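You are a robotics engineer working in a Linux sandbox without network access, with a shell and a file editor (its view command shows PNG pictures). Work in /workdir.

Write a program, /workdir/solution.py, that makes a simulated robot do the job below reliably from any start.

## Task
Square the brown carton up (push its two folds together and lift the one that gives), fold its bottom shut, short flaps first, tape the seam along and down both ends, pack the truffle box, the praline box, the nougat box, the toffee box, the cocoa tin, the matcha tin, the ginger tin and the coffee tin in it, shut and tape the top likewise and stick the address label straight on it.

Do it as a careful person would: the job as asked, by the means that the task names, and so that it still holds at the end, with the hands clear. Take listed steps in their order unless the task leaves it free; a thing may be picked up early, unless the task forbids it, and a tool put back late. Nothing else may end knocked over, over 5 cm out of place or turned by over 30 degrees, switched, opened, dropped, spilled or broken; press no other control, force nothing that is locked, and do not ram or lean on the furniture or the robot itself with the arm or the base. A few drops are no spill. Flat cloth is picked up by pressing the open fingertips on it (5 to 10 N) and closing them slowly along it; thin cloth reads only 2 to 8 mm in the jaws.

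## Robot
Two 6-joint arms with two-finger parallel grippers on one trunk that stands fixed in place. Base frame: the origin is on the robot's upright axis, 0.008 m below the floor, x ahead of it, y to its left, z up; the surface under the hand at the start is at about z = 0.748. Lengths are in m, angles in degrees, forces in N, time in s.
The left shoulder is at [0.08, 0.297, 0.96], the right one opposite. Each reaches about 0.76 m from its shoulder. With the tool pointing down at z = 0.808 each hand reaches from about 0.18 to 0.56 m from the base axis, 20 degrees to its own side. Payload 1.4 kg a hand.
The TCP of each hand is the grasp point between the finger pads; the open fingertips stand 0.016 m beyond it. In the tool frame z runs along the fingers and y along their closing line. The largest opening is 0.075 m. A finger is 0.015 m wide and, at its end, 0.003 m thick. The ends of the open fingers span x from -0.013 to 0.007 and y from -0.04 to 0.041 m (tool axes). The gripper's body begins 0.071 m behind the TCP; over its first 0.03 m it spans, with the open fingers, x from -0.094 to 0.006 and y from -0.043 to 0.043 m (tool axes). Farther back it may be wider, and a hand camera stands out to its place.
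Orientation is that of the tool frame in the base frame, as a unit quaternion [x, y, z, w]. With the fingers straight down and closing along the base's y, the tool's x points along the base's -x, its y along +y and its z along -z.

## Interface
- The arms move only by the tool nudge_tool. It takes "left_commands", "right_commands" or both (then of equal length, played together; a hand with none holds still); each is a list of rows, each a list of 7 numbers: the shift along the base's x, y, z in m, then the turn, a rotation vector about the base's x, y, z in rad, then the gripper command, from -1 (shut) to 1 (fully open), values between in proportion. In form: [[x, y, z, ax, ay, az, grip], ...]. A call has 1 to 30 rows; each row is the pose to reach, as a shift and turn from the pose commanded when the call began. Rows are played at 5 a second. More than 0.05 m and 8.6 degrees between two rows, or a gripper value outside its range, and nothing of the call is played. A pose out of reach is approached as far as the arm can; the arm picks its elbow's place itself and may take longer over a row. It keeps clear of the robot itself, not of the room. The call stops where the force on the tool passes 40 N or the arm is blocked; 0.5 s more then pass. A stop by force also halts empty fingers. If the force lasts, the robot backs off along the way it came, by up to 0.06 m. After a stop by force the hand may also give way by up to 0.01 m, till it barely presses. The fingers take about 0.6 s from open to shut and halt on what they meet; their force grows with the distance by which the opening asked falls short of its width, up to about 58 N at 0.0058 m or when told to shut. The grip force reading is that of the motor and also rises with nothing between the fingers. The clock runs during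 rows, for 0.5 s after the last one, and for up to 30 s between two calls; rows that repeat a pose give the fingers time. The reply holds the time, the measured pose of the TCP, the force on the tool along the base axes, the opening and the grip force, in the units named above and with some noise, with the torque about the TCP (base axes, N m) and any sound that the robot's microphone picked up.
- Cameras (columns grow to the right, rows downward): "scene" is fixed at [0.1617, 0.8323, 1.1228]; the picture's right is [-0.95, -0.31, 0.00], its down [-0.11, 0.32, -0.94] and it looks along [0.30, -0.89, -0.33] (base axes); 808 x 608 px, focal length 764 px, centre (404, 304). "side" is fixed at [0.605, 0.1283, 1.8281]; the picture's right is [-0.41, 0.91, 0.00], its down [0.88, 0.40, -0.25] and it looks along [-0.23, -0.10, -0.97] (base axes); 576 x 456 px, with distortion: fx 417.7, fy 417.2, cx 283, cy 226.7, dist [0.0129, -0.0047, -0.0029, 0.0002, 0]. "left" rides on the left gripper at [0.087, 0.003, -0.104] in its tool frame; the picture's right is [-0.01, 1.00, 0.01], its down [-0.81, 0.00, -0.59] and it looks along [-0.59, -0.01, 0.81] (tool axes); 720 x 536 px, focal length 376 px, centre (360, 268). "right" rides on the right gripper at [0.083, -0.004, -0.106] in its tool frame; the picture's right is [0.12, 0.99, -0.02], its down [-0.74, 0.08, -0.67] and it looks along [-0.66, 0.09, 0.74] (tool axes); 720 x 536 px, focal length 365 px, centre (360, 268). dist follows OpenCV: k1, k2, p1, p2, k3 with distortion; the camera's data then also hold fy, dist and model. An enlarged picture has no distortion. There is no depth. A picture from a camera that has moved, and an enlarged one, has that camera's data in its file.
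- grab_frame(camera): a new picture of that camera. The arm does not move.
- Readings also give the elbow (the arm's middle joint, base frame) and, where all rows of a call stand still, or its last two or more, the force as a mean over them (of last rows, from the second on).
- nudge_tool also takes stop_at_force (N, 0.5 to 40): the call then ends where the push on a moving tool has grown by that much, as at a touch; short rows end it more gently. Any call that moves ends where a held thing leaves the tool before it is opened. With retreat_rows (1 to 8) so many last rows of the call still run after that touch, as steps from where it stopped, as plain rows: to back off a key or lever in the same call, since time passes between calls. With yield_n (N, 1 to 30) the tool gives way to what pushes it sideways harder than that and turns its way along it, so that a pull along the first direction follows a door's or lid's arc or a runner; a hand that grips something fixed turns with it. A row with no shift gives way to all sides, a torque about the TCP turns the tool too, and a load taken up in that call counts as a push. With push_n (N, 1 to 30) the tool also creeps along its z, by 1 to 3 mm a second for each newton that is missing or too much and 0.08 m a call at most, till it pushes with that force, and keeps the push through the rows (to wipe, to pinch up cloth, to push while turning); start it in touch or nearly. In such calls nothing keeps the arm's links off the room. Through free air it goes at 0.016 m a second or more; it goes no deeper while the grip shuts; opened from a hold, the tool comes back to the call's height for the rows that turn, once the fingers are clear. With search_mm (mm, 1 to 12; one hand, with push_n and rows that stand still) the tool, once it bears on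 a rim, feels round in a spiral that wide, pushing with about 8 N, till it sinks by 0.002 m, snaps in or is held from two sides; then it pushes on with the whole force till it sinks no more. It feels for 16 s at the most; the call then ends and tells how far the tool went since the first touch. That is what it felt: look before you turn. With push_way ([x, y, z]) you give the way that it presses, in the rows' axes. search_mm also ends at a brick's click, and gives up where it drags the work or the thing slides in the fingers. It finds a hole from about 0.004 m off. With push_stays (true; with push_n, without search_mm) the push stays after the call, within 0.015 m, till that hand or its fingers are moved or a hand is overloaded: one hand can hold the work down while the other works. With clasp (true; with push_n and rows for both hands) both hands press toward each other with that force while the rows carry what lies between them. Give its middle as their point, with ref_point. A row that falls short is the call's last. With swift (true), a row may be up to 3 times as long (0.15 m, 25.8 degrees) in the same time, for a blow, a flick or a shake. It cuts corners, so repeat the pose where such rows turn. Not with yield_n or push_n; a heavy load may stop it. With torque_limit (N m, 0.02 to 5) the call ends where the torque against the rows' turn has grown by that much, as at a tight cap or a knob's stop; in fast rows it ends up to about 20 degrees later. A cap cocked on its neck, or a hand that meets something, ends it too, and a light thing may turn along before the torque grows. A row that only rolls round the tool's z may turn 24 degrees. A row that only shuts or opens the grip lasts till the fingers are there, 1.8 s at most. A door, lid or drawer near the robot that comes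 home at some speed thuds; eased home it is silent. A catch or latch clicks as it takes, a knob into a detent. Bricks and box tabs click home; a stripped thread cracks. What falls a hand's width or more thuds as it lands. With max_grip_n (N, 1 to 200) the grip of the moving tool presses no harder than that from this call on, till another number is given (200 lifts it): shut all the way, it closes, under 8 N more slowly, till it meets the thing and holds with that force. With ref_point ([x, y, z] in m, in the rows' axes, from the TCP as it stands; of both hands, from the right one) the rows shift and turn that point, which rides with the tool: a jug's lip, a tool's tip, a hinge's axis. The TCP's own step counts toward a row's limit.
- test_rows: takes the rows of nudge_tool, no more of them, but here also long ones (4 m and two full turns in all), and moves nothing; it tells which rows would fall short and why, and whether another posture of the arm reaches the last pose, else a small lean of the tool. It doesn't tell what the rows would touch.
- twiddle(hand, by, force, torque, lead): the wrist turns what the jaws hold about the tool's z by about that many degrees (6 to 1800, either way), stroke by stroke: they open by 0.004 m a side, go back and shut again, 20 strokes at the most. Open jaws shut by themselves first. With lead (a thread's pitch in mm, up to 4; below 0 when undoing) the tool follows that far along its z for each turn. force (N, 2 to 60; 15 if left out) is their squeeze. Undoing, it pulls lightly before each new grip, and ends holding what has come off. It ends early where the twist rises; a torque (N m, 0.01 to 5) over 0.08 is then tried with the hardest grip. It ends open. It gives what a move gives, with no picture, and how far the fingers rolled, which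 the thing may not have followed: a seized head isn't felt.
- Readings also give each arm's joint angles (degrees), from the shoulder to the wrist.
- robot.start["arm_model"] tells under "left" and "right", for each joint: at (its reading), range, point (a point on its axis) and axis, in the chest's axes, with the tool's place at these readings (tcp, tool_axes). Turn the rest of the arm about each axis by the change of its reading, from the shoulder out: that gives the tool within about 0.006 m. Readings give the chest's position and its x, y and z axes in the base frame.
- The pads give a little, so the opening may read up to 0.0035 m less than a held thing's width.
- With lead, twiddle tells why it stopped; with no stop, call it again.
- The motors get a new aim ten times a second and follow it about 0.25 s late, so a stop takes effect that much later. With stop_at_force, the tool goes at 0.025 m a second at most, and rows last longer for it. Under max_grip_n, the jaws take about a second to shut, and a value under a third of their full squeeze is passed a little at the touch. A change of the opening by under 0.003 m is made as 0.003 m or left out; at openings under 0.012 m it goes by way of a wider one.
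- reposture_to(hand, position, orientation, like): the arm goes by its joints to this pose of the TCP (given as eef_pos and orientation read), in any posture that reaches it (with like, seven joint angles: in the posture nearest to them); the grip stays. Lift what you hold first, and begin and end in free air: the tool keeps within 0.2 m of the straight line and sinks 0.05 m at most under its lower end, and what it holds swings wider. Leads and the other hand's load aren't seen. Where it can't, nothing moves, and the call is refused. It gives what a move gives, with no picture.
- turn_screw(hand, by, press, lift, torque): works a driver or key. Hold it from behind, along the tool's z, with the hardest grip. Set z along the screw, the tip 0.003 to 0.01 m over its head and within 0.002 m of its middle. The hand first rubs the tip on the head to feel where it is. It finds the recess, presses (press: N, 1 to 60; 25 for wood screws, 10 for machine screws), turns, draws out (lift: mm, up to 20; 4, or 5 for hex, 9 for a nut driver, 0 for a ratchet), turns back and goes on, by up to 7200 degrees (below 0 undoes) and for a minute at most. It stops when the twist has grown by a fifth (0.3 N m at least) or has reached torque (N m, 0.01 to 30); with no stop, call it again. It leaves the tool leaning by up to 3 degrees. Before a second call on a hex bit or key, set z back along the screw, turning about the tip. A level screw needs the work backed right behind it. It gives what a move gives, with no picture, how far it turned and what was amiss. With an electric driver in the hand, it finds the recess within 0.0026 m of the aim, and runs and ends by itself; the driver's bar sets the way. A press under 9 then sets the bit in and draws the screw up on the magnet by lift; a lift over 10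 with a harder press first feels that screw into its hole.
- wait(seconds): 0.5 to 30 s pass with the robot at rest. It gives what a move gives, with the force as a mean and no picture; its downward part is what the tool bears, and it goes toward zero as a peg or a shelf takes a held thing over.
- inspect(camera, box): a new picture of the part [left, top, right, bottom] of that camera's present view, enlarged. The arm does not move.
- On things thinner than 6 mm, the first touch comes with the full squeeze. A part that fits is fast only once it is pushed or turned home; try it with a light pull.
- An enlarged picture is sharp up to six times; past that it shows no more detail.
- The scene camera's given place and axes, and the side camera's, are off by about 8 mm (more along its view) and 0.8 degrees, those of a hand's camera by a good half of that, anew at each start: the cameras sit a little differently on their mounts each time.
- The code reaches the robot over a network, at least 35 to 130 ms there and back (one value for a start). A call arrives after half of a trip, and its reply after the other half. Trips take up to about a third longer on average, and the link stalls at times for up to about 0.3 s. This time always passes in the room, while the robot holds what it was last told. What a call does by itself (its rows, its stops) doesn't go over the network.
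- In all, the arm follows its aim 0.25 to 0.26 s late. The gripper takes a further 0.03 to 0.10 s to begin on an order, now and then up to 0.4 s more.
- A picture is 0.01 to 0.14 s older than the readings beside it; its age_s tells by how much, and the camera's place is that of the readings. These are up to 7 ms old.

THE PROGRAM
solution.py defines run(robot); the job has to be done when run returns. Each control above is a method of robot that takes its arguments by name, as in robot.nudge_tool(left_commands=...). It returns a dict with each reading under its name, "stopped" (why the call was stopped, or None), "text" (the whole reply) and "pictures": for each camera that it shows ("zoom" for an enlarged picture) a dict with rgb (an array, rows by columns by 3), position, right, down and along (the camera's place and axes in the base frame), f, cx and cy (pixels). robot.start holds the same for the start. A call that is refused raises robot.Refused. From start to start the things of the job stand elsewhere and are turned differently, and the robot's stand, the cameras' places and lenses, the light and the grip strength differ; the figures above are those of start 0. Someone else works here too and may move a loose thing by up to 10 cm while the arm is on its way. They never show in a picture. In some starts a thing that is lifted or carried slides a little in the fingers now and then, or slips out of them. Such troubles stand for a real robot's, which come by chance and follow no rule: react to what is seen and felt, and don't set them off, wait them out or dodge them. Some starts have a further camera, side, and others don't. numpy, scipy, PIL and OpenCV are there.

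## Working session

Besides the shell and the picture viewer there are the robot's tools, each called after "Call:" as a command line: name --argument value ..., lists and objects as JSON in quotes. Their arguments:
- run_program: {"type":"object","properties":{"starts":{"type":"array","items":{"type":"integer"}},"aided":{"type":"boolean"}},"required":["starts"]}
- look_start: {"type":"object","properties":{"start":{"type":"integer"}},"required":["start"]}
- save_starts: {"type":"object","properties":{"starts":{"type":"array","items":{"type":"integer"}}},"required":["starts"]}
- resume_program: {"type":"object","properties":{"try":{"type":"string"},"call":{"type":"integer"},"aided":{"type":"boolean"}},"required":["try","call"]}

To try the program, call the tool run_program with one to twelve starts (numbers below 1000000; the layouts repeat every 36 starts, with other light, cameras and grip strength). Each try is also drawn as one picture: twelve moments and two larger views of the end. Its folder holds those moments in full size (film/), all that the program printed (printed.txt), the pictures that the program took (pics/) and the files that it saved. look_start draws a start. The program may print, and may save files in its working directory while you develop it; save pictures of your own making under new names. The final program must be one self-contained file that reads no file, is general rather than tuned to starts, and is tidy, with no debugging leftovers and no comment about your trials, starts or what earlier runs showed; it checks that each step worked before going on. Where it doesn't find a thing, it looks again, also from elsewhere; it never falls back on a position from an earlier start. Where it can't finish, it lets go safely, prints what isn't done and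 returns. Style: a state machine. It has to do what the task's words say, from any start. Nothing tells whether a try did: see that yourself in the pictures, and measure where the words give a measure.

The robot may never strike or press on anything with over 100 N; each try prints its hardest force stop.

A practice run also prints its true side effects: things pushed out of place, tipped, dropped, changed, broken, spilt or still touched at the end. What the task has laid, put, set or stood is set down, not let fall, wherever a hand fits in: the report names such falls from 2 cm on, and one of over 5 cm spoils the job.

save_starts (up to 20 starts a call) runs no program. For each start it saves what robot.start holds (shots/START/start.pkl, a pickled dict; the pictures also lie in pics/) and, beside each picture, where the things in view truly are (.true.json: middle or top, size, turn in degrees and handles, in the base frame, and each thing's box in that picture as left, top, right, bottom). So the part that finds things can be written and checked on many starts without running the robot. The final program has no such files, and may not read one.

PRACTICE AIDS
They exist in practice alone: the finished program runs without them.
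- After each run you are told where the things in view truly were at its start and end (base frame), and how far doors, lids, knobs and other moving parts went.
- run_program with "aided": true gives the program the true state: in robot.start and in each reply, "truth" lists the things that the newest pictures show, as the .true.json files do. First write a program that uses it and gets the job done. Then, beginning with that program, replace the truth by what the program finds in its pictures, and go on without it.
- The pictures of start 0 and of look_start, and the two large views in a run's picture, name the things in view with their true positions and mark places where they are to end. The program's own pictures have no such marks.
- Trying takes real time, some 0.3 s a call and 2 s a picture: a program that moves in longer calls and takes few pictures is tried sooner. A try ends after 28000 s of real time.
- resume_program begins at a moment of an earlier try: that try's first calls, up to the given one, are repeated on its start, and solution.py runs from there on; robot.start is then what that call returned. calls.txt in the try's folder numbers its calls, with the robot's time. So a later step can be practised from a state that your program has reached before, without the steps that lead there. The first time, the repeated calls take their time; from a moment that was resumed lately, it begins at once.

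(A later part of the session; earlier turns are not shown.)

```bash
cd /workdir; cat src/8_moving.py
```

```text
# ---------------------------------------------------------------- moving things about

def gap_to(points, radii, blocks):
    return min((block.distance(points) - radii).min() for block in blocks)


def zone_of(*parts, wider=0.):
    """Balls (x, y, z, radius) for the room that cartons and steps take."""
    return np.vstack([np.column_stack([part.swept[0][0], part.swept[1] - .02]) if isinstance(part, Step)
                      else np.pad(part.points(), ((0, 0), (0, 1)), constant_values=.008 + wider) for part in parts])


def between(a, b, share, lift=0.):
    """The carton part of the way from one rest to another, with its lowest edge so high over the table."""
    yaw, roll = a.pose.yaw + wrap(b.pose.yaw - a.pose.yaw) * share, 90 * (a.lying + (int(b.lying) - a.lying) * share)
    carton = a.changed(tip_at(a.middle + (b.middle - a.middle) * share, rot(Z, yaw) @ rot(X, roll), vec(0, 0, -WALL / 2)))
    return a.changed(carton.pose + Z * (a.foot[2] + lift - carton.foot[2]))


class Mover(Cell):
    """Takes, carries and puts down the goods, the gun and the carton."""

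    def __init__(self, robot):
        super().__init__(robot)
        self.gun_home, self.gun_turned, self.places, self.reserved = None, False, [], NOWHERE

    def grid(self, xs, ys, step=.02):
        points = np.array([(x, y, self.table.z) for x in np.arange(*xs, step) for y in np.arange(*ys, step)])
        return points[self.table.inside(points) > 0]

    def surroundings(self):
        """What the carton and the hands have to keep clear of; the goods can be put aside."""
        return self.fixed() + (self.gun.blocks() if self.gun_turned and not self.right.held else [])

    def room_for(self, carton):
        points = carton.points()
        return min((self.table.inside(points).min() + .035) / .04, gap_to(points, 0, self.surroundings()[1:] + ROBOT) / .025, 1)

    def in_the_way(self, zone):
        return [thing for thing in self.loose() if gap_to(zone[:, :3], zone[:, 3], thing.blocks()) < .008]

    def by_distance(self, things):
        return sorted(things, key=lambda thing: norm(thing.pose.p - self.left.chain.base))

    def make_room(self, zone):
        """Put aside whatever stands in a zone. Tells whether there was any."""
        things = self.in_the_way(zone)
        for thing in self.by_distance(things):
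            if thing is self.gun:
                self.turn_gun(zone)
            else:
                self.shift_good(thing, zone)
        return bool(things)

    def grasp(self, thing, step, opening, force):
        arm = step.arm
        self.approach(step, opening=opening)
        slip = self.confirm(thing, arm)
        above, there = (aim.within(slip) for aim in step.aims)
        self.go({arm: [above, there]}, speed=.07, hold=1)
        self.settle(arm, tolerance=.002, tries=3)
        check(norm(arm.lag()) < .007, f'the hand does not get down to the {thing.name}')
        self.jaws(arm, 0, hold=5, max_grip_n=force)
        check(thing.WIDTHS[0] < arm.width < thing.WIDTHS[1], f'the {thing.name} is not in the jaws')
        arm.held, arm.grip = thing, thing.pose.inv() @ there.pose

    def lift(self, arm):
        self.back_off({arm: Z * .04 - arm.aim.pose.R[:, 2] * .015}, .06)
        check(arm.width > arm.held.WIDTHS[0], f'the {arm.held.name} slipped from the jaws')

    def lower(self, step):
        """Bring what a hand holds down along a step, until it rests."""
        arm = step.arm
        self.approach(step)
        self.go({arm: [*step.aims[1:-1], step.aims[-1] + Z * .007]}, speed=.08, hold=1)
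        self.settle(arm, tries=2)
        self.go({arm: step.aims[-1].exerting(-Z * (arm.held.WEIGHT + .8))}, speed=.03, hold=1)

    def release(self, arm, opening):
        thing, pose = arm.held, arm.pose @ arm.grip.inv()
        thing.pose, arm.held = flat((*pose.p[:2], self.table.z), pose.yaw), None
        self.go({arm: arm.aim.exerting(opening=opening)}, hold=3)

    def put_down(self, step, opening):
        self.lower(step)
        self.release(step.arm, opening)
        self.go({step.arm: step.aims[0]})

    # the goods

    def picking(self, good, tilt, short=0., askew=False, least=0.):
        return picking_plan(isinstance(good, Box), tilt, short, askew).best(self.left, good.pose, self.blocks(good), None, least)

    def take_good(self, good, step):
        askew = isinstance(good, Box) and abs(wrap(bearing(step.aims[1].pose.R[:, 1]) - good.pose.yaw, 90)) > 5
        self.grasp(good, step, Arm.FULL if askew else .064, 10)

    def shift_good(self, good, zone=NOWHERE):
        """Put a good where it is handy and out of the way. One that the hand barely reaches is first drawn nearer."""
        grips = [(1 - tilt / 100 - short * 15, (tilt, short)) for tilt in (0, 15, 30, 40, 48, 53, 57, 59) for short in (0, .007, .013)]
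        grip, arm = pick_best(grips, lambda grip, least: self.picking(good, *grip, True, least).merit), self.left
        check(grip, f'the hand cannot get at the {good.name}')
        self.take_good(good, self.picking(good, *grip, True))
        if grip[0] > 50 or grip[1] > .01:
            self.go({arm: arm.aim + unit((arm.chain.base - good.pose.p) * (1, 1, 0)) * .06}, speed=.04, hold=1)
            self.release(arm, Arm.FULL)
            self.back_off({arm: Z * .05})
        else:
            self.lift(arm)
            self.set_good_aside(zone)

    def set_good_aside(self, zone=NOWHERE):
        arm, blocks, spots = self.left, self.blocks(), self.grid((.2, .66), (-.1, .75), .015)
        far = np.linalg.norm((spots - arm.chain.base)[:, :2], axis=1)
        free = np.min([block.distance(spots + Z * .02) for block in blocks[1:] + ROBOT], 0)
        worth = np.min([(free - .036) / .03, (self.table.inside(spots) - .035) / .02, (self.clearance(zone)(spots) - .044) / .02], 0)
        worth = np.clip(worth, 0, 1) * (1 - (np.abs(far - .35) / .14) ** 2) * np.clip((self.clearance(self.reserved)(spots) - .03) / .025, .4, 1)
        plan = Plan([(0, [Aim(flat((0, 0, z), yaw) @ arm.grip) for z in (.05, 0)]) for yaw in range(0, 360, 15)], .064)
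        spot = pick_best(zip(worth, spots), lambda spot, least: plan.best(arm, Pose(spot), blocks, None, least).merit)
        check(spot is not None, f'there is no room to put the {arm.held.name} aside')
        self.put_down(plan.best(arm, Pose(spot), blocks), min(arm.width + .018, Arm.FULL))

    def clearance(self, zone):
        """A function that tells how far points on the table are from the low part of a zone."""
        free, origin = np.ones(CELLS.shape[:2], np.uint8), CELLS[0, 0, :2]
        for x, y, _, radius in (zone[zone[:, 2] - zone[:, 3] < self.table.z + .08] - (*origin, 0, 0)) / CELL:
            cv2.circle(free, (round(y), round(x)), round(radius), 0, -1)
        far = cv2.distanceTransform(free, cv2.DIST_L2, 5) * CELL
        return lambda points: far[tuple(np.moveaxis(np.clip((points[..., :2] - origin) / CELL + .5, 0, vec(*far.shape) - 1).astype(int), -1, 0))]

    # the tape gun

    def gun_step(self, pose, reverse, cartons=()):
        return gun_plan(reverse).best(self.right, pose, self.blocks(self.gun) + [block for carton in cartons for block in carton.blocks()])

    def take_gun(self, reverse):
        step = self.gun_step(self.gun.pose, reverse)
        check(step.merit > 0, 'the hand cannot get at the tape gun')
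        self.grasp(self.gun, step, .045, 200)
        self.gun_home = self.gun_home or self.gun.pose
        self.lift(self.right)

    def nudge_gun(self):
        """Push the gun ahead until the hand has room at its handle."""
        arm, gun = self.right, self.gun
        far = next((far for far in (.02, .03, .04, .05, .06, .08) if self.gun_step(gun.pose @ Pose(X * (far - .008)), False).merit > .3), None)
        step = nudging_plan(far).best(arm, gun.pose, self.blocks(gun)) if far else Step()
        check(step.merit > 0, 'the hand cannot get at the tape gun')
        self.approach(step, opening=0)
        slip = self.confirm(gun, arm)
        self.gun_home = self.gun_home or gun.pose
        _, behind, ahead = (aim.within(slip) for aim in step.aims)
        self.go({arm: [behind, ahead.exerting(gun.pose.R[:, 0] * 2)]}, speed=.04, hold=1)
        self.settle(arm, tolerance=.004, tries=1)
        gun.pose = gun.pose @ Pose(X * far)
        self.back_off({arm: Z * .06 - gun.pose.R[:, 0] * .02})
        if not gun.refine([self.look(arm)], gun.pose):
            self.search(gun, arm, gun.pose.p)

    def gun_spot(self, zone, grips):
        """A free place for the gun in which the hand reaches it with these grips."""
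        blocks, gun, choices = self.blocks(self.gun)[1:] + ROBOT, self.gun, []
        handles, needed, wanted = self.grid((.16, .6), (-.8, .1), .015), self.clearance(zone), self.clearance(self.reserved)
        for yaw in range(-180, 180, 8):
            R = rot(Z, yaw)
            places = handles - R @ vec(-.03, 0, 0)
            reach = np.min([self.right.chain.solve_all(places + R @ grip.p + Z * z, np.tile(R @ grip.R, (len(places), 1, 1)))[1]
                            for grip in map(gun_grip, grips) for z in (0, .06)], 0)
            places, reach = places[reach > 4], reach[reach > 4]
            centres = places[:, None] + gun.BALLS[:, :3] @ R.T
            free = np.min([(block.distance(centres) - gun.BALLS[:, 3]).min(1) for block in blocks], 0)
            worth = np.min([np.minimum(reach / 16, 1), (free - .004) / .02, (self.table.inside(centres[:, :15]).min(1) - .01) / .03,
                            ((needed(centres) - gun.BALLS[:, 3]).min(1) - .012) / .025], 0)
            worth *= np.clip((wanted(centres) - gun.BALLS[:, 3]).min(1) / .025, .3, 1)
            worth *= 1 - np.linalg.norm(places - gun.pose.p, axis=1) * .4 - (places[:, 1] + .8) * .4
            choices += [(w, Pose(place, R)) for w, place in zip(worth, places) if w > 0]
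        return pick_best(choices, lambda pose, _: min(self.gun_step(pose, reverse, self.places).merit for reverse in grips))

    def turn_gun(self, zone=NOWHERE):
        """Lay the gun where it can be taken either way round, or at least out of the way."""
        turned = self.gun_spot(zone, (False, True))
        spot = turned or self.gun_spot(zone, (False,))
        check(spot, 'there is no room to lay the tape gun')
        if self.gun_step(self.gun.pose, False).merit < .1:
            self.nudge_gun()
        self.take_gun(False)
        self.lay_gun(spot)
        self.gun_turned = bool(turned)

    def home_for_gun(self, carton):
        """The gun's own place, or one close by that the hand has more room at, and its merit with the carton here."""
        blocks, column = self.fixed() + carton.blocks(), [Block(flat(carton.foot, carton.pose.yaw), (LONG / 2, SHORT / 2, 1))]

        def merit(pose, least=0.):
            balls = self.gun.balls(pose)
            room = min(gap_to(balls[:, :3], balls[:, 3], column) / .04, gap_to(balls[:, :3], balls[:, 3], blocks[1:]) / .01)
            return min(room, gun_plan(False).best(self.right, pose, blocks, None, least).merit) if room > least else 0

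        pose = pick_best([(1 - norm((x, y)) * 20 - abs(turn) / 50, self.gun_home @ flat((x, y, 0), turn)) for x, y, turn in product(
            (-.01, 0, .01, .02, .03), (-.01, 0, .01), (-16, -8, 0, 8, 16))], merit, .6)
        return pose, merit(pose) if pose else 0

    def lay_gun(self, pose):
        arm = self.right
        self.put_down(Step(1, arm, [Aim(pose @ arm.grip + Z * z) for z in (.045, 0)], arm.hand()), .045)

    # the carton

    def carrying(self, carton, goal, least=0.):
        """The best pinch of a flap by which the carton gets to a goal, and the carton on that way."""
        leads = (20, 20, 20, 20, 16, 10, 0) if carton.lying else (0,) * 5
        shares = np.linspace(0, 1, len(leads))
        stages = [between(carton, goal, share, .008 * carton.lying * (0 < share < 1)) for share in shares]
        blocks, frames = self.surroundings(), [stage.pose for stage in stages[:1] + stages]
        room = min(min(gap_to(stage.points(), 0, blocks[1:] + ROBOT) for stage in stages[1:]) / .015, 1)
        if room <= least:
            return Step(), stages
        step = finest(pinch_plan(side, round(carton.corner), leads).best(arm, frames, blocks, None, least)
                      for arm in self.arms for side in (('back',) if carton.lying else SIDES + ENDS * carton.closed)
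                      if abs(carton.folds[side]) < 25)
        step.merit = min(step.merit, room)
        return step, stages

    def goal_toward(self, carton, target):
        """Where to stand the carton next: at the target if one carry gets it there, else as near as can be."""
        choices = [(1 - abs(wrap(yaw - carton.pose.yaw)) / 900, (target.foot, yaw)) for yaw in (target.pose.yaw, target.pose.yaw + 180)]
        choices += [(.45 - norm(foot - target.foot) - abs(wrap(yaw - target.pose.yaw, 180)) / 500, (foot, yaw))
                    for foot in self.grid((.28, .58), (-.2, .2), .04) for yaw in carton.pose.yaw + np.arange(-60, 61, 20)]

        def merit(choice, least):
            goal = carton.placed(*choice)
            room = self.room_for(goal)
            return room if room <= least else min(room, self.carrying(carton, goal, least)[0].merit)

        choice = pick_best(choices, merit, .7)
        return choice and carton.placed(*choice)

    def fit_for_standing(self, carton, target, least=0.):
        """How well a lying carton can be stood up, at best right at the target."""
        goals = ((1, target.foot, target.pose.yaw), (.7, carton.foot + carton.pose.R[:, 2] * .03, carton.pose.yaw))
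        return max(worth * self.carrying(carton, carton.placed(foot, yaw), least)[0].merit for worth, foot, yaw in goals)

    def sliding(self, start, goal, least=0.):
        frames = [flat(carton.foot, carton.pose.yaw) for carton in (between(start, goal, share) for share in (0, 0, 0, 0, .25, .5, .75, 1))]
        blocks = self.table.blocks(.011) + self.surroundings()[1:]
        shape = round(start.corner), start.lying, start.closed, *(round(fold / 45) * 45 for fold in start.folds.values())
        return [sliding_plan(arm.side, *shape).best(arm, frames, blocks, None, least) for arm in self.arms]

    def sliding_goal(self, start, fitness):
        """The nearest place that is fit, to which both hands can slide the carton."""
        def merit(choice, least):
            goal = start.placed(*choice, start.lying)
            value = self.room_for(goal)
            if value > least:
                value = min(value, fitness(goal, least))
            return min(value, *(step.merit * 1.5 for step in self.sliding(start, goal, least / 1.5))) if value > least else value

        choice = pick_best([(1 - norm(foot - start.foot) * 2 - abs(turn) / 150, (foot, start.pose.yaw + turn))
                            for foot in self.grid((.34, .56), (-.16, .2), .03) for turn in (-30, -15, 0, 15)], merit, .6)
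        check(choice, 'there is no room to slide the carton to')
        return start.placed(*choice, start.lying)

    def next_rest(self, carton, target):
        """Where the carton goes next on its way to a target, and the steps and stages of that move."""
        if carton.lying and self.fit_for_standing(carton, target) < .4:
            goal = self.sliding_goal(carton, lambda goal, least: self.fit_for_standing(goal, target, least))
            return goal, self.sliding(carton, goal), [between(carton, goal, share) for share in (.3, .6, 1)]
        goal = self.goal_toward(carton, target)
        check(goal, 'the hands cannot carry the carton from where it is')
        step, stages = self.carrying(carton, goal)
        return goal, [step], stages[1:]

    def slide(self, goal):
        """Take the carton between both hands and slide it over the table."""
        steps = self.sliding(self.carton, goal)
        check(min(step.merit for step in steps) > 0, 'the hands cannot slide the carton')
        self.make_room(zone_of(*steps, goal, between(self.carton, goal, .5)))
        self.approach(*steps, opening=0)
        self.confirm_carton()
        self.carton, self.likely = goal, [self.carton]
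        self.go({step.arm: step.aims[1:4] for step in steps}, speed=.04, hold=1)
        self.go({step.arm: step.aims[4:] for step in steps}, speed=.05, spin=15, hold=1)
        self.back_off({arm: -goal.pose.R[:, 0] * arm.side * .025 + Z * .01 for arm in self.arms})

    def pinch(self, *steps):
        self.approach(*steps, opening=.045)
        self.confirm_carton()
        self.go({step.arm: step.aims[1] for step in steps}, speed=.06, hold=1)
        self.settle(*(step.arm for step in steps), tolerance=.003)
        for step in steps:
            self.jaws(step.arm, 0, hold=4, max_grip_n=200)
            check(step.arm.width < .008, 'the flap is not in the jaws')

    def unpinch(self, *arms):
        self.go({arm: arm.aim.exerting(opening=.035) for arm in arms}, hold=3)
        self.back_off({arm: Z * .02 - arm.aim.pose.R[:, 2] * .025 for arm in arms}, .06)

    def carry_toward(self, target):
        """Take the carton by a flap and stand it at the target, or else bring it nearer to that."""
        goal, steps, stages = self.next_rest(self.carton, target)
        if goal.lying:
            return self.slide(goal)
        step, = steps
        self.make_room(zone_of(step, *stages))
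        self.pinch(step)
        self.carton, self.likely = goal.facing(target.pose.yaw), [self.carton]
        stopped = self.go({step.arm: step.aims[2:]}, speed=.07, spin=20, hold=2)
        self.settle(step.arm, tolerance=.004, tries=1)
        self.unpinch(step.arm)
        check(not stopped, f'the carton was not carried all the way: {stopped}')
```

```bash
cd /workdir; cat src/2_rig.py; cat dev/spy.py; cat dev/u.py
```

```text
# ---------------------------------------------------------------- moving the arms

class Trouble(Exception):
    """A step did not work."""


class Moved(Trouble):
    """A thing is not where it was thought to be."""


class Aim:
    """A way point: tool pose, the force to exert at a tool point there, and the jaws' opening (None: as before)."""

    def __init__(self, pose, force=(0, 0, 0), opening=None, at=TIP):
        self.pose, self.force, self.opening, self.at = pose, np.array(force, float), opening, at

    def __add__(self, shift):
        return Aim(self.pose + shift, self.force, self.opening, self.at)

    def exerting(self, force=(0, 0, 0), opening=None):
        return Aim(self.pose, force, opening, self.at)

    def within(self, frame):
        return Aim(frame @ self.pose, frame.R @ self.force, self.opening, self.at)

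    def toward(self, other, s):
        pose = self.pose.toward(other.pose, s)
        start, end = self.pose @ other.at, other.pose @ other.at
        return Aim(tip_at(start + (end - start) * s, pose.R, other.at), self.force + (other.force - self.force) * s,
                   other.opening, other.at)


class Arm:
    FULL = .075
    MOST = np.radians([5, 5, 5, 14, 14, 8])

    def __init__(self, name, model, reading):
        self.name, self.model, self.chest = name, model, Pose(reading['chest position'])
        self.chain = self.nominal = Chain(model, self.chest)
        self.side, self.errors = np.sign(self.chain.base[1]), np.zeros(15)
        self.held, self.grip, self.busy = None, None, False
        self.read(reading)
        self.opening = self.width
        self.restart()

    def calibrate(self, errors):
        """Take these errors into account: six joint offsets, the base's shift, the camera's shift and turn."""
        q = self.solve(self.aim.pose)[0] + errors[:6] - self.errors[:6]
        self.errors, self.chain = errors, Chain(self.model, self.chest + errors[6:9])
        self.aim = Aim(self.chain.pose(q), self.aim.force, None, self.aim.at)

    def camera(self, read_q, mount, errors=None):
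        """Where the hand's camera truly is at these joint readings."""
        errors = self.errors if errors is None else errors
        return self.nominal.pose(read_q + errors[:6]) @ mount @ twist(errors[9:]) + errors[6:9]

    def read(self, reading):
        key = self.name + '_'
        self.read_pose = Pose(reading[key + 'eef_pos'], Rotation.from_quat(reading[key + 'orientation']).as_matrix())
        self.read_q = self.nominal.solve(self.read_pose)[0]
        self.force = np.array(reading.get(key + 'mean force', reading[key + 'ft_force']))
        self.width, self.squeeze = reading[key + 'gripper_width'], reading[key + 'gripper_force']

    def restart(self):
        """After a stop the arm is told to stay where it is."""
        self.command, self.aim, self.bias = self.read_pose, Aim(self.pose), np.zeros(6)

    @property
    def q(self):
        return self.read_q + self.errors[:6]

    @property
    def pose(self):
        return self.chain.pose(self.q)

    def solve(self, pose):
        return self.chain.solve(pose)

    def reach(self, pose):
        return self.solve(pose)[1]

    def hand(self, opening=None):
        balls = hand_balls(self.width if opening is None else opening)
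        return np.vstack([balls, self.held.balls(self.grip.inv())]) if self.held else balls

    def balls(self, Q=None, hand=None):
        """The room that the other arm has to leave to this one."""
        centres, radii = self.chain.balls(self.q if Q is None else Q, self.hand() if hand is None else hand)
        return centres, radii + .02 * (np.arange(len(radii)) < len(self.chain.link) + len(hand_balls(0)))

    def row(self, aim):
        """The command that brings the soft arm, with its offsets, to an aim."""
        q = self.solve(aim.pose)[0]
        forces = [(aim.force, aim.pose @ aim.at)]
        if self.held:
            forces.append((Z * self.held.WEIGHT, aim.pose @ self.grip.inv() @ self.held.BALANCE))
        strain = self.chain.strain(q, forces)
        return self.nominal.pose(np.clip(q + strain + self.bias - self.errors[:6], *(self.chain.limits + (.02, -.02)).T))

    def lag(self):
        """How far the tool's working point is from its aim."""
        return self.aim.pose @ self.aim.at - self.pose @ self.aim.at

    def correct(self, shift=None):
        """Add to the joints' commands what they fell short by, or what shifts the tool by so much."""
        q = self.solve(self.aim.pose)[0]
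        self.bias = np.clip(self.bias + (q - self.q if shift is None else self.solve(self.aim.pose + shift)[0] - q), -self.MOST, self.MOST)


class Rig:
    """Both arms and the cameras."""

    def __init__(self, robot, model):
        self.robot, self.heard = robot, []
        self.left, self.right = self.arms = [Arm(name, model[name], robot.start) for name in ('left', 'right')]

    def other(self, arm):
        return self.right if arm is self.left else self.left

    def call(self, name, **arguments):
        try:
            reply = getattr(self.robot, name)(**arguments)
        except self.robot.Refused as refusal:
            raise Trouble(f'{name} was refused: {refusal}')
        self.heard += [line[7:] for line in reply['text'].split('\n') if line.startswith('heard: ')]
        if 'left_eef_pos' in reply:
            for arm in self.arms:
                arm.read(reply)
        return reply

    def play(self, rows, **options):
        """Play rows of aims, equally many for each arm. Returns why it stopped early, or None."""
        lists = {}
        for arm, aims in rows.items():
            lists[arm], opening = [], arm.opening
            for aim in aims:
                if arm.reach(aim.pose) < -1:
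                    raise Trouble(f'the {arm.name} hand does not reach {np.round(aim.pose.p, 3)}')
                opening = opening if aim.opening is None else aim.opening
                lists[arm].append((arm.row(aim), opening, aim))
        steps = [{arm: (arm.command, arm.opening, arm.aim) for arm in lists}]
        for row in zip(*lists.values()):
            last, row = steps[-1], dict(zip(lists, row))
            n = max(int(max(norm(row[a][0].p - last[a][0].p) / .048, angle(row[a][0].R, last[a][0].R) / 8.3)) for a in row)
            steps += [{a: (last[a][0].toward(row[a][0], (i + 1) / (n + 1)), *row[a][1:]) for a in row} for i in range(n + 1)]
        for i in range(1, len(steps), 30):
            part = steps[i:i + 30]
            commands = {arm.name + '_commands': [
                [*map(float, step[arm][0].p - arm.command.p), *map(float, rotvec(step[arm][0].R @ arm.command.R.T)),
                 float(np.clip(2 * step[arm][1] / Arm.FULL - 1, -1, 1))] for step in part] for arm in lists}
            reply = self.call('nudge_tool', **commands, **options)
            stopped = reply['stopped'] or ('out of reach' if 'out of reach' in reply['text'] else None)
            for arm in lists:
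                arm.command, arm.opening, arm.aim = part[-1][arm]
                if stopped:
                    arm.restart()
            if stopped:
                return stopped
        return None

    def go(self, ways, speed=.1, spin=30, hold=0, **options):
        """Move along straight lines through way points (poses or aims), the arms in step."""
        ways = {arm: [w if isinstance(w, Aim) else Aim(w) for w in (way if isinstance(way, list) else [way])]
                for arm, way in ways.items()}
        rows, last = {arm: [] for arm in ways}, {arm: arm.aim for arm in ways}
        for i in range(max(map(len, ways.values()))):
            aims = {arm: way[min(i, len(way) - 1)] for arm, way in ways.items()}
            seconds = max(max(norm(a.pose @ a.at - last[arm].pose @ a.at) / speed, angle(a.pose.R, last[arm].pose.R) / spin,
                              norm(a.force - last[arm].force) / 15) for arm, a in aims.items())
            n = max(1, math.ceil(seconds * 5 - .2))
            for arm, aim in aims.items():
                rows[arm] += [last[arm].toward(aim, (j + 1) / n) for j in range(n)]
            last = aims
        return self.play({arm: row + row[-1:] * hold for arm, row in rows.items()}, **options)

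    def jaws(self, arm, opening, hold=2, **options):
        aim = arm.aim
        return self.play({arm: [Aim(aim.pose, aim.force, opening, aim.at)] * (1 + hold)}, **options)

    def settle(self, *arms, tolerance=.0015, tries=4):
        """Make up for friction and load until the tools are where they are aimed."""
        for attempt in range(tries):
            late = [arm for arm in arms if norm(arm.lag()) > tolerance + attempt * .0008]
            if not late:
                return
            for arm in late:
                arm.correct()
            self.play({arm: [arm.aim] * 2 for arm in late})

    def back_off(self, shifts, speed=.08):
        """Take the force off and shift the hands, toward their bases as far as their reach needs."""
        ways = {}
        for arm, shift in shifts.items():
            inward = unit((arm.chain.base - arm.aim.pose.p) * (1, 1, 0))
            aims = [arm.aim.exerting() + (shift + inward * d) for d in (0, .01, -.01, .02, -.02, .035, .05)]
            ways[arm] = [arm.aim.exerting(), max(aims, key=lambda aim: min(arm.reach(aim.pose), 2))]
        return self.go(ways, speed)

    def space(self, arm, blocks, opening=None, other=True):
        return Space(arm.chain, arm.hand(opening), blocks, self.other(arm).balls() if other else None)

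    def travel(self, goals, blocks, opening=None, margin=.02):
        """Bring the hands to poses by a free way: together where that is clear, else one after the other."""
        ends, openings = {}, opening if isinstance(opening, dict) else dict.fromkeys(goals, opening)
        for arm, pose in goals.items():
            ends[arm], reach = arm.solve(pose)
            if reach < 0:
                raise Trouble(f'the {arm.name} hand does not reach {np.round(pose.p, 3)}')
        rows = None
        if len(goals) == 2:
            spaces = {arm: self.space(arm, blocks, openings.get(arm), False) for arm in goals}
            ways = {arm: spaces[arm].route(arm.q, q, margin) for arm, q in ends.items()}
            if all(ways.values()):
                rows = {arm: joint_rows(spaces[arm], way) for arm, way in ways.items()}
                n = max(map(len, rows.values()))
                rows = {arm: np.array(r + r[-1:] * (n - len(r))) for arm, r in rows.items()}
                gaps = gap_between(*(arm.balls(r) for arm, r in rows.items()))
                if gaps.min() < min(.03, gaps[0] - .002, gaps[-1] - .002):
                    rows = None
        if rows:
            return self.follow(rows, openings)
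        waiting = list(goals)
        while waiting:
            for arm in waiting:
                space = self.space(arm, blocks, openings.get(arm))
                way = space.route(arm.q, ends[arm], margin) if len(waiting) == 1 or gap_between(
                    arm.balls(ends[arm]), space.other)[0] > 0 else None
                if way:
                    break
            else:
                raise Trouble(f'no free way for the {arm.name} hand')
            self.follow({arm: joint_rows(space, way)}, openings)
            waiting.remove(arm)

    def follow(self, rows, openings):
        for arm in rows:
            arm.bias = np.zeros(6)
        pause = 2 * any(openings.get(arm) is not None and openings[arm] < arm.width - .015 for arm in rows)
        stopped = self.play({arm: [Aim(arm.chain.pose(q), opening=openings.get(arm)) for q in [r[0]] * pause + list(r)] for arm, r in rows.items()})
        if stopped:
            raise Trouble(f'an arm was stopped on its way: {stopped}')


def joint_rows(space, way):
    """Rows along joint way points, slow at the ends, at corners and where there is little room."""
    parts = [np.linspace(a, b, int(np.abs(b - a).max() / .03) + 2)[1:] for a, b in zip(way, way[1:])]
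    Q = np.vstack([way[0], *parts])
    poses, pace = [space.chain.pose(q) for q in Q], np.interp(space.gaps(Q), (.01, .03), (.35, 1))
    lengths = [max(norm(u.p - v.p) / .04, angle(u.R, v.R) / 8, np.abs(a - b).max() / .15) + 1e-6 for u, v, a, b in zip(poses, poses[1:], Q, Q[1:])]
    pace[np.cumsum([0, *map(len, parts)])] = .3
    far = np.cumsum([0, *lengths])
    pace = (pace + .4 * np.abs(far - far[:, None])).min(1)
    times = np.cumsum([0, *(lengths / pace[1:])])
    return list(np.transpose([np.interp(np.linspace(0, times[-1], int(times[-1]) + 2)[1:], times, joint) for joint in Q.T]))


# ================================================================ development layer
import glob, io, os, pickle, time, traceback
np.set_printoptions(precision=3, suppress=True, linewidth=170)


def dumps(x):
    class P(pickle.Pickler):
        def persistent_id(s, o):
            if isinstance(o, type) and globals().get(o.__name__) is o and o.__name__ != 'Counter':
                return o.__name__
            if isinstance(o, Colour):
                return next((k for k in ('BROWN', 'RED', 'AMBER', 'NAVY', 'DARK', 'WHITE', 'CREAM') if globals()[k] is o), None)
    f = io.BytesIO(); P(f, 4).dump(x); return f.getvalue()


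def load(path):
    class U(pickle.Unpickler):
        def persistent_load(s, k): return globals()[k]
    return U(open(path, 'rb')).load()


def mm(v): return '(' + ','.join('%.0f' % (k * 1e3) for k in v) + ')'


class Spy(Job):
    LOUD = ()

    def __init__(s, robot):
        s.n, s.truth, s.G, s.t, s.cpu = 0, {}, Pose(), 0, time.process_time()
        s.note(robot.start)
        super().__init__(robot)

    def note(s, r):
        s.t = r.get('time', s.t)
        s.truth.update({t['name']: dict(t, n=s.n) for t in r.get('truth') or []})

    def call(s, name, **k):
        s.n += 1
        r = super().call(name, **k); s.note(r)
        if name == 'nudge_tool':
            s.extra += [l for l in r['text'].split('\n') if not (l.startswith(('left_', 'right_', 'chest', 'time', 'stops so far')) or 'joints allow' in l)]
            open('truths.pkl', 'ab').write(pickle.dumps((s.n, s.truth, [(a.q, a.width, a.force, a.nominal.solve(Pose(a.command.p + k[a.name + '_commands'][-1][:3], Rotation.from_rotvec(k[a.name + '_commands'][-1][3:6]).as_matrix() @ a.command.R))[0] + a.errors[:6] if a.name + '_commands' in k else None, a.bias) for a in s.arms])))
        return r

    def play(s, rows, **k):
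        s.extra = []
        stopped = super().play(rows, **k)
        who = [f.name for f in traceback.extract_stack()[:-1] if f.name not in ('play', 'go', 'call', 'follow', 'move', 'approach')][-2:]
        line = '#%d %.0fs %s ' % (s.n, s.t, '.'.join(who)) + ' '.join(
            '%s%s e%s F%s w%.0f' % (a.name[0], mm(a.pose @ a.aim.at - Z * (s.table.z if s.table else 0)), mm(-a.lag()), mm(a.force / 1e3), a.width * 1e3)
            for a in rows) + ' | ' + s.carton_truth() + (' !! %s %s' % (stopped or '', s.extra) if s.extra or stopped else '')
        open('trace.txt', 'a').write(line + '\n')
        if stopped or any('rip' not in e for e in s.extra): print('  !!', s.n, '.'.join(who), stopped, [e[:90] for e in s.extra])
        return stopped

    def true_carton(s):
        T, c = s.truth, s.carton
        if c is None or 'brown carton back wall' not in T: return None
        middle = s.G @ ((vec(*T['brown carton']['centre']) + T['brown carton back wall']['centre']) / 2)
        flaps = [t for k, t in T.items() if k.endswith('flap')]
        yaw = c.pose.yaw + wrap(T['brown carton']['yaw'] + s.G.yaw - c.pose.yaw, 180)
        c = c.placed(vec(*middle[:2], s.table.z), yaw, c.lying)
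        near = {k: min(flaps, key=lambda t: norm(s.G @ vec(*t['pivot']) - c.hinge(k)[0].p)) for k in c.folds}
        return middle, yaw, T['brown carton']['tilt'], T['brown carton left wall']['now'], {k: t['now'] for k, t in near.items()}, near

    def carton_truth(s):
        try:
            middle, yaw, tilt, corner, folds, _ = s.true_carton()
            return 'T%s y%.0f t%.0f c%.0f f%s' % (mm(middle - Z * s.table.z), yaw, tilt, corner, '/'.join('%.0f' % f for f in folds.values()))
        except Exception:
            return ''

    def look(s, arm=None):
        view = super().look(arm); view.name = '%d%s' % (s.n, arm.name[0] if arm else 's')
        d = dict(view.__dict__, rgb=cv2.imencode('.png', view.rgb, [cv2.IMWRITE_PNG_COMPRESSION, 1])[1], arm=arm and arm.name)
        os.makedirs('v', exist_ok=True); open('v/%s.pkl' % view.name, 'wb').write(dumps((d, s.truth)))
        return view

    def calibrate(s):
        views = super().calibrate()
        t = s.truth.get('brown carton')
        if t:
            s.G = flat(s.carton.foot, s.carton.pose.yaw) @ flat((vec(*t['centre']) + s.truth['brown carton back wall']['centre']) / 2 * (1, 1, 0) + Z * t['foot_top_z'][0], t['yaw']).inv()
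            print('gauge', mm(s.G @ s.carton.foot - s.carton.foot), '%.1f' % s.G.yaw)
        return views

    def true_pose(s, thing):
        t = s.truth.get({'tape gun': 'red tape gun', 'label feeder': 'address label'}.get(thing.name, thing.name))
        return t and flat(s.G @ vec(*t['centre']), t.get('yaw', 0) + s.G.yaw + 90 * (thing is s.feeder))

    def compare(s, thing, limit=0):
        t = s.true_pose(thing)
        if t and thing.pose:
            d, a = (thing.pose.p - t.p)[:2], 0 if isinstance(thing, Tin) else wrap(thing.pose.yaw - t.yaw, 90 if isinstance(thing, Box) else 360)
            if norm(d) > limit or abs(a) > limit * 1e3: print('  #%d %s off %s %.0f' % (s.n, thing.name, mm(d), a))

    def find(s, thing, views):
        r = super().find(thing, views)
        s.compare(thing, .008) if r else print('  not found', thing.name)
        return r

    def confirm(s, thing, arm):
        try: return super().confirm(thing, arm)
        finally: s.compare(thing, .004)

    def fit_carton(s, views, guess):
        share, c = super().fit_carton(views, guess)
        open('fits.pkl', 'ab').write(dumps(([v.name for v in views], guess, s.table.z, s.G, s.truth, s.state)))
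        s.fitted = max(getattr(s, 'fitted', (0, 0, 0)), (s.n, share, c), key=lambda k: k[:2])
        return share, c

    def seen(s, tag):
        _, share, c = s.fitted
        print('  #%d %s %.2f %s y%.0f %s c%.0f f%s | %s' % (s.n, tag, share, mm(c.middle - Z * s.table.z), c.pose.yaw, 'LY' if c.lying else 'UP', c.corner,
                                                          '/'.join('%.0f' % f for f in c.folds.values()), s.carton_truth()))

    def see_carton(s, *others):
        try: return super().see_carton(*others)
        finally: s.seen('see')

    def confirm_carton(s, *a):
        try: return super().confirm_carton(*a)
        except Trouble:
            s.seen('CONF'); raise

    def course(s):
        print('  places', [mm(p.foot[:2]) + '%.0f' % p.pose.yaw for p in s.places]); return super().course()

    def step(s):
        was = s.state
        super().step(); s.keep()
        print('= %s -> %s #%d %.0fs cpu%.0f' % (was, s.state, s.n, s.t, time.process_time() - s.cpu), flush=True)
        if UNTIL(s): s.state = None

    def keep(s):
        robot, s.robot = s.robot, None
        open('s%d.pkl' % s.n, 'wb').write(dumps(s)); s.robot = robot
        open('index.txt', 'a').write('%d %.2f %.4f %.4f\n' % (s.n, s.t, *s.left.read_pose.p[:2]))


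def resumed(robot):
    r = robot.start
    for path in sorted(glob.glob('/workdir/runs/*/index.txt'), reverse=True):
        for l in open(path):
            n, t, x, y = map(float, l.split())
            if abs(t - r['time']) < 25 and abs(x - r['left_eef_pos'][0]) + abs(y - r['left_eef_pos'][1]) < .0015 and n == RESUME:
                job = load(os.path.dirname(path) + '/s%d.pkl' % n); job.robot, job.cpu = robot, time.process_time(); job.note(r); job.heard = []
                print('resumed', path[14:-10], n)
                return job
    raise Exception('no state')


def run(robot):
    job = resumed(robot) if robot.start['time'] > 1 else Spy(robot)
    HOOK(job)
    job.run()


def HOOK(job): pass
def UNTIL(job): return False
RESUME = 0
import os; os.environ['OPENBLAS_NUM_THREADS']='1'
import glob, pickle, time, json, sys
from PIL import Image
for f in sorted(glob.glob('/workdir/src/[0-9]*.py')): exec(compile(open(f).read(), f, 'exec'))
np.set_printoptions(precision=3, suppress=True, linewidth=170)
SURVEYED=[1,2,4,7,9,10,11,13,14,15,16,17]
def start_of(n): return pickle.load(open(f'/workdir/shots/{n}/start.pkl','rb'))
def arms_of(n):
    s=start_of(n); return [Arm(h,s['arm_model'][h],s) for h in ('left','right')]
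def survey_views(n, arms, names=None, run='059'):
    d=f'/workdir/runs/{run}_start{n}/'; out=[]
    for c in pickle.load(open(d+'log.pkl','rb')):
        if c['cam']=='side' or not c['name'] or (names and c['name'] not in names): continue
        for a,r in zip(arms,c['arms']): a.read_pose,a.read_q,a.width=Pose(r['p'],r['R']),r['q'],r['w']
        v=View(dict(c,rgb=np.array(Image.open(d+c['name']+'.png').convert('RGB'))),arms,{a.name:a for a in arms}.get(c['cam'])); v.name=c['name']; out.append(v)
    return out
def truth_of(n): return pickle.load(open(f'/workdir/runs/059_start{n}/truth.pkl','rb'))
def grid(ims, cols, path='/tmp/g.png'):
    h=max(i.shape[0] for i in ims); w=max(i.shape[1] for i in ims)
    ims=[np.pad(i,((0,h-i.shape[0]),(0,w-i.shape[1]),(0,0))) for i in ims]; ims+=[ims[0]*0]*(-len(ims)%cols)
    cv2.imwrite(path,np.vstack([np.hstack(ims[i:i+cols]) for i in range(0,len(ims),cols)]))
def drawn(found, w=400, crop=False):
    m,off,pl=found; v=m.view; im=v.rgb[:,:,::-1]; o=np.zeros(2)
    if crop:
        c=(m.pixels.max(0)+m.pixels.min(0))/2; r=max((m.pixels.max(0)-m.pixels.min(0))*(.5,.67))+15; o=c-(r,r*.75)
        im=cv2.getRectSubPix(np.ascontiguousarray(im),(int(2*r),int(1.5*r)),tuple(map(float,c))); o=c-(np.array(im.shape[1::-1])-1)/2
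    s=w/im.shape[1]; im=cv2.resize(im,None,fx=s,fy=s,interpolation=cv2.INTER_AREA if s<1 else cv2.INTER_CUBIC)
    for p,f,t in zip((m.pixels-o+.5)*s-.5,off,pl):
        cv2.circle(im,tuple(np.round(p*8).astype(int).tolist()),9,(0,255,0) if t>.4 and abs(f)<1.5 else (0,0,255) if t>.4 else (255,0,0),-1,cv2.LINE_AA,3)
    cv2.putText(im,getattr(v,'name',''),(3,14),0,.5,(0,255,255),1); return im
def show(fits, cols=3, w=500, crop=False):
    grid([drawn(f,w,crop) for fit in (fits if isinstance(fits,list) else [fits]) for f in fit.found],cols)
def calibrated(n):
    x=pickle.load(open('/workdir/dev/cal.pkl','rb'))[n]; arms=arms_of(n)
    arms[0].calibrate(x[4:19]); arms[1].calibrate(x[19:34]); V=survey_views(n,arms)
    for v in V:
        if not v.arm: v.pose=v.given@twist(x[34:])
    T=truth_of(n); t=T['brown carton']; G=flat(x[:3],x[3])@flat(vec(*t['centre'])-Z*BOARD/2,t['yaw']).inv()
    return arms,V,x,{k:flat(G@t['centre'],t['yaw']) for k,t in T.items() if 'yaw' in t and 'centre' in t}
exec(compile(open('/workdir/dev/spy.py').read(),'/workdir/dev/spy.py','exec'))
def state(run,n=None):
    d='/workdir/runs/%s_start%s/'%tuple(run.split('_')); n=n or int(open(d+'index.txt').read().split('\n')[-2].split()[0]); return load(d+'s%d.pkl'%n)
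def view(run,name):
    d,T=load('/workdir/runs/%s_start%s/v/%s.pkl'%(*run.split('_'),name)); v=View.__new__(View); v.__dict__.update(d); v.rgb=cv2.imdecode(d['rgb'],1); v.truth=T; return v
def why(arm,pose,blocks,opening=.045,hand=None):
    q,m=arm.solve(pose); S=Space(arm.chain,hand_balls(opening) if hand is None else hand,blocks); c,r=arm.chain.balls(q,S.hand); r=r+S.slack
    g=sorted(((b.distance(c[0,3:])-r[3:]).min(),i,int((b.distance(c[0,3:])-r[3:]).argmin())+3-len(arm.chain.link)) for i,b in enumerate(S.blocks))[:2]
    return 'm%.0f q%s '%(m,np.degrees(q).round().astype(int))+' '.join('gap%.0f blk%s ball%d'%(a*1e3,mm(S.blocks[i].pose.p),k) for a,i,k in g)
def unfolded(v,c,px=2000):
    """picture of left wall, top and right wall laid flat"""
    s,y=np.meshgrid(np.arange(-.225,.225,1/px),np.arange(.085,-.085,-1/px)); h=LONG/2+BOARD
    P=c.pose@np.column_stack([np.clip(s,-h,h).ravel(),y.ravel(),(BOARD-np.maximum(np.abs(s)-h,0)).ravel()])
    uv=v.project(P)[0] if isinstance(v.project(P),tuple) else v.project(P)
    im=cv2.remap(v.rgb[:,:,::-1],uv[:,:2].reshape(*s.shape,2).astype(np.float32),None,cv2.INTER_LINEAR)
    for k in (-h-.05,-h,h,h+.05): cv2.line(im,(int((k+.225)*px),0),(int((k+.225)*px),25),(255,255,0),1); cv2.line(im,(int((k+.225)*px),im.shape[0]),(int((k+.225)*px),im.shape[0]-25),(255,255,0),1)
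    return im
def truths(run):
    f=open('/workdir/runs/%s_start%s/truths.pkl'%tuple(run.split('_')),'rb'); out={}
    while True:
        try: n,t,a=pickle.load(f); out[n]=(t,a)
        except EOFError: return out
```

```bash
cd /workdir; grep -n "class View" -A48 src/3_see.py; grep -n "class Fit" -A62 src/3_see.py
```

```text
37:class View:
38-    """A picture, balanced on the grey table, and its camera (x right, y down, z along)."""
39-    COARSE = 6
40-
41-    def __init__(self, data, arms, arm=None):
42-        rgb, self.f, self.centre = np.asarray(data['rgb'], np.uint8), data['f'], vec(data['cx'], data['cy']) - .5
43-        if data.get('dist') is not None:
44-            K, plain = (np.array([[self.f, 0, self.centre[0]], [0, fy, self.centre[1]], [0, 0, 1]]) for fy in (data['fy'], self.f))
45-            rgb = cv2.undistort(rgb, K, np.array(data['dist']), None, plain)
46-        self.rgb, self.size = cv2.GaussianBlur(rgb, (0, 0), .7), vec(*rgb.shape[1::-1])
47-        self.given = self.pose = Pose(data['position'], frame(data['along'], vec(*data['right'])))
48-        self.arm, self.doubt = arm, np.repeat([.0015, .004], 3)
49-        if arm:
50-            self.read_q, self.mount = arm.read_q, arm.read_pose.inv() @ self.given
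51-            self.pose = arm.camera(self.read_q, self.mount)
52-        self.gain, self.covered = self.balance(), self.cover(arms)
53-
54-    def balance(self):
55-        few = self.rgb[::self.COARSE, ::self.COARSE].reshape(-1, 3).astype(np.float32)
56-        few = few[(few.max(1) < 250) & (few.max(1) > .5 * np.percentile(few.max(1), 85))]
57-        tints, grey, white = chroma(few), np.zeros(2), 170
58-        for width in (.25, .12, .06, .04):
59-            near = np.linalg.norm(tints - grey, axis=1) < width
60-            if near.sum() > 150:
61-                grey, white = np.median(tints[near], 0), np.median(few[near, 1])
62-        return (np.exp([-grey[0], 0, -grey[1]]) / white).astype(np.float32)
63-
64-    def cover(self, arms):
65-        """A coarse picture of how far along each ray an arm is met."""
66-        pixels = np.stack(np.meshgrid(*(np.arange(0, n, self.COARSE) for n in self.size)), -1)
67-        rays = self.rays(pixels).astype(np.float32)
68-        rays /= np.linalg.norm(rays, axis=2, keepdims=True)
69-        covered = np.full(rays.shape[:2], 9, np.float32)
70-        for arm in arms:
71-            centres, radii = arm.chain.balls(arm.q, hand_balls(arm.width))
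72-            for centre, radius in zip(centres[0] - self.pose.p, radii + (.002 if arm is self.arm else .006)):
73-                far = norm(centre)
74-                if centre @ self.pose.R[:, 2] > .04 and far > radius:
75-                    np.minimum(covered, far, covered, where=rays @ centre.astype(np.float32) > math.sqrt(far ** 2 - radius ** 2))
76-        return covered
77-
78-    def project(self, points, pose=None):
79-        pose = pose or self.pose
80-        q = (points - pose.p) @ pose.R
81-        return q[..., :2] / np.maximum(q[..., 2:], .002) * self.f + self.centre
82-
83-    def rays(self, pixels, pose=None):
84-        flat_rays = (pixels - self.centre) / self.f
85-        return np.concatenate([flat_rays, np.ones_like(flat_rays[..., :1])], -1) @ (pose or self.pose).R.T
249:class Fit:
250-    """Adjusts a shape's numbers, and each camera within its doubt, until the shape's edges lie on the pictures'."""
251-
252-    def __init__(self, shape, guess, doubt, views, reaches=(28, 18, 12, 8, 5, 4, 3), step=9, cameras=None):
253-        n, cameras = len(guess), cameras or (lambda x: [view.pose for view in views])
254-        start, doubt = np.r_[guess, np.zeros(6 * len(views))], np.concatenate([doubt] + [v.doubt for v in views])
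255-        x = start.copy()
256-        for reach in reaches:
257-            solids, poses = shape(x[:n]), cameras(x[:n])
258-            corners = np.vstack([s.corners for s in solids])
259-            varied = [(np.vstack([s.corners for s in shape(y)]), cameras(y)) for y in x[:n] + np.diag(doubt[:n]) * .01]
260-            J, miss, trust, self.found = [np.zeros((0, len(x)))], [[]], [[]], []
261-            for k, view in enumerate(views):
262-                own = slice(n + 6 * k, n + 6 * k + 6)
263-                slip = twist(x[own])
264-                marks = Marks(solids, view, poses[k] @ slip, step)
265-                if not len(marks.pixels):
266-                    continue
267-                offset, plain = marks.offsets(reach)
268-                points, rows = marks.points(corners), np.zeros((len(offset), len(x)))
269-                shifted = [view.project(marks.points(c), p[k] @ slip) for c, p in varied]
270-                shifted += [view.project(points, poses[k] @ twist(y)) for y in x[own] + np.diag(view.doubt) * .01]
271-                rows[:, np.r_[:n, own]] = (((np.array(shifted) - marks.pixels) * marks.normals).sum(2) * 100).T
272-                J, miss, trust = J + [rows], miss + [offset], trust + [plain]
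273-                self.found.append((marks, offset, plain))
274-            J, miss, trust = np.vstack(J), np.concatenate(miss), np.concatenate(trust)
275-            change = np.zeros(len(x))
276-            for width in reach * np.array([1, .6, .4, .3, .25, .25]):
277-                weighed = J.T * (trust / (1 + ((miss - J @ change) / width) ** 2) ** 2 / (1 + width) ** 2 / 3)
278-                information = weighed @ J + np.eye(len(x))
279-                change = np.linalg.solve(information, weighed @ miss + (start - x) / doubt)
280-            x += change * doubt
281-        agree = trust * (np.abs(miss - J @ change) < 1.5)
282-        self.x, self.count, self.share = x[:n], float(agree.sum()), float(agree.sum() / max(len(agree), 1))
283-        self.error = np.sqrt(np.diag(np.linalg.inv(information)))[:n] * doubt[:n]
```

```bash
cd /workdir; cat src/4_things.py
```

```text
# ---------------------------------------------------------------- the things on the table

class Table:
    """The table top, with its frame at the near left corner."""
    WIDTH = 1.275

    def __init__(self, views, height):
        dark, w = votes(views, DARK, height), self.WIDTH
        edges = [np.vstack([line((-d, 0), (-d, -w)), line((0, d), (.25, d)), line((0, -w - d), (.25, -w - d))]) for d in (.01, -.01)]
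        place, yaw, self.score = seek([(dark, edges[0], 1), (dark, edges[1], -1)], range(-15, 16))
        self.z, self.pose = height, flat(place + Z * height, yaw)

    def inside(self, points):
        """How far points lie within the edges."""
        x, y, _ = np.moveaxis(self.pose.inv() @ points, -1, 0)
        return np.minimum(x, np.minimum(-y, y + self.WIDTH))

    def blocks(self, sunk=0):
        return [Block(self.pose @ Pose((.4, -self.WIDTH / 2, -.1 - sunk)), (.41, self.WIDTH / 2 + .01, .1))]


class Thing:
    """Something that stands upright, with its frame at its foot."""
    SURE, TURN = .65, 4

    def __init__(self, name):
        self.name, self.pose = name, None

    def find(self, views, height, allowed):
        """Seek it all over the allowed part of the table."""
        place, yaw, score = seek(self.probes(lambda colour, z: votes(views, colour, height + z)), self.YAWS, allowed)
        return score > self.SURE and self.refine(views, flat(place + Z * height, yaw))

    def refine(self, views, guess):
        """Measure it near a guess. Tells whether it is there."""
        fit = Fit(lambda x: self.solids(flat(x[:3], x[3])), [*guess.p, guess.yaw], (.01, .01, .0015, self.TURN), views, step=6)
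        there = fit.share > .33 and fit.count > 12
        if there:
            self.pose = flat(fit.x[:3], fit.x[3])
        return there

    def balls(self, pose):
        return np.column_stack([pose @ self.BALLS[:, :3], self.BALLS[:, 3]])


class Good(Thing):
    """A box or tin to be packed."""
    HEIGHT, WEIGHT, WIDTHS, BALANCE, BALLS = .0365, .4, (.036, .068), vec(0, 0, .018), np.array([(0, 0, .018, .028)])

    def __init__(self, name, colour):
        super().__init__(name)
        self.colour, self.packed = colour, False


class Box(Good):
    YAWS, TURN, SURE = range(0, 90, 10), 15, .5
    OUTLINE = oblong(-.023, .023, -.023, .023)

    def probes(self, votes_at):
        top = votes_at(self.colour, self.HEIGHT - .004)
        return [(votes_at(self.colour, .015), filled(self.OUTLINE * .7), .7), (top, border(self.OUTLINE * .8), .5),
                (top, border(self.OUTLINE * 1.35), -.5), (top, disc(0, 0, .05), -.3)]

    def solids(self, pose):
        return [Solid(pose, self.OUTLINE, 0, .036, self.colour)]

    def blocks(self):
        return [Block(self.pose + Z * .018, (.023, .023, .018))]


class Tin(Good):
    YAWS, TURN = (0,), .01

    def probes(self, votes_at):
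        lid, body = votes_at(CREAM, self.HEIGHT), votes_at(self.colour, self.HEIGHT - .007)
        return [(lid, filled(disc(0, 0, .012)), .6), (lid, disc(0, 0, .028), -.4), (body, disc(0, 0, .021), .7),
                (votes_at(self.colour, .012), disc(0, 0, .01), .3), (body, disc(0, 0, .045), -.7)]

    def solids(self, pose):
        return [Solid(pose, disc(0, 0, .0233), 0, .037, self.colour), Solid(pose, disc(0, 0, .018, 16), .037, .0372, CREAM)]

    def blocks(self):
        return [Block(flat(self.pose.p + Z * .0185, yaw), (.0215, .0125, .0185)) for yaw in (0, 60, 120)]


def all_goods():
    return [Box('truffle box', Colour((148, 188), (.33, 2))), Box('praline box', Colour((200, 235), (.4, 2))),
            Box('nougat box', Colour((315, 357), (.3, .8))), Box('toffee box', Colour((16, 37), (.6, 2))),
            Tin('cocoa tin', RED), Tin('matcha tin', Colour((62, 105), (.38, 2))),
            Tin('ginger tin', Colour((32, 54), (.55, 2))), Tin('coffee tin', Colour(light=(-1, .36)))]


class Gun(Thing):
    """The tape gun, lying on its side: x runs from the handle to the nose."""
    YAWS, WIDTHS = range(-180, 180, 5), (.012, .03)
    ROLLER, ROLLER_RADIUS, BALANCE, WEIGHT = vec(.1422, -.052, .03), .0115, vec(.015, 0, .029), 4.4
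    HANDLE, ROLL, HUB = oblong(-.153, -.024, -.0272, -.0078), disc(.036, .0095, .0537, 28), disc(.036, .0095, .0373, 24)
    BALLS = np.array([(*p, .029, .028) for p in disc(.038, .009, .028, 8)]
                     + [(.1422, -.052, z, .0115) for z in (.012, .029, .044)]
                     + [(x, y, z, r) for x, y, r in ((.122, -.036, .012), (.1, -.04, .014)) for z in (.014, .041)]
                     + [(x, -.0175, .027, .014) for x in np.linspace(-.141, -.03, 6)])

    def probes(self, votes_at):
        red, amber, handle = votes_at(RED, .052), votes_at(AMBER, .045), votes_at(RED, .03)
        return [(red, filled(disc(.036, .0095, .03)), .5), (amber, disc(.036, .0095, .047), .5),
                (handle, line((-.145, -.0175), (-.03, -.0175)), .7)]

    def solids(self, pose):
        return [Solid(pose, self.ROLL, .003, .052, AMBER), Solid(pose, self.HUB, .052, .0525, RED),
                Solid(pose, self.HANDLE, .0125, .043, RED), Solid(pose, oblong(.08, .154, -.064, -.02), 0, .056)]

    def blocks(self):
        return [Block(self.pose @ flat((.036, .0095, .027), yaw), (.05, .029, .027)) for yaw in (0, 60, 120)] + [
            Block(self.pose @ Pose((.118, -.04, .027)), (.036, .024, .027)),
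            Block(self.pose @ Pose((-.085, -.0175, .022)), (.069, .011, .022))]


class Feeder(Thing):
    """The label feeder. Its frame lies under the middle of the label, x away from the label's free end."""
    YAWS, HEIGHT = range(-180, 180, 5), .075

    def probes(self, votes_at):
        white, navy = votes_at(WHITE, self.HEIGHT), votes_at(NAVY, self.HEIGHT - .005)
        rim = [line((0, .047), (.075, .047)), line((.075, .047), (.075, -.047)), line((.075, -.047), (0, -.047))]
        return [(white, filled(oblong(-.045, .025, -.028, .028)), .6), (white, border(oblong(-.06, .04, -.042, .042)), -.4),
                (navy, np.vstack(rim), .6)]

    def solids(self, pose):
        return [Solid(pose, oblong(-.05, .031, -.0325, .0325), self.HEIGHT, self.HEIGHT + .0003, WHITE),
                Solid(pose, oblong(-.025, .092, -.06, .06), 0, self.HEIGHT - .002, DARK)]

    def blocks(self):
        return [Block(self.pose @ Pose((.033, 0, .037)), (.059, .06, .037))]


class Label(Thing):
    """The address label as it hangs from the jaws."""
    WEIGHT, BALANCE = 0, vec(0, 0, 0)
    BALLS = np.array([(x, y, z, .014) for x, z in ((0, -.005), (.035, -.02)) for y in (-.02, .02)])


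class Card(Thing):
    """The instruction card that leans behind the work, with its frame in the middle of its lower edge."""
    YAWS, SURE = range(-40, 41, 2), .5

    def probes(self, votes_at):
        cream = votes_at(CREAM, 0)
        ends = [line((.01, side * .235), (.01, side * .26)) for side in (1, -1)]
        return [(cream, filled(oblong(.01, .04, -.21, .21)), 1), (cream, line((-.012, -.22), (-.012, .22)), -.5),
                (cream, np.vstack(ends), -.3)]

    def solids(self, pose):
        return [Solid(pose @ Pose(R=rot(Y, -60)), oblong(0, .3, -.21, .21), 0, .001, CREAM)]

    def blocks(self):
        return [Block(self.pose @ Pose(R=rot(Y, -60)) @ Pose((.15, 0, -.08)), (.155, .215, .082))]
```

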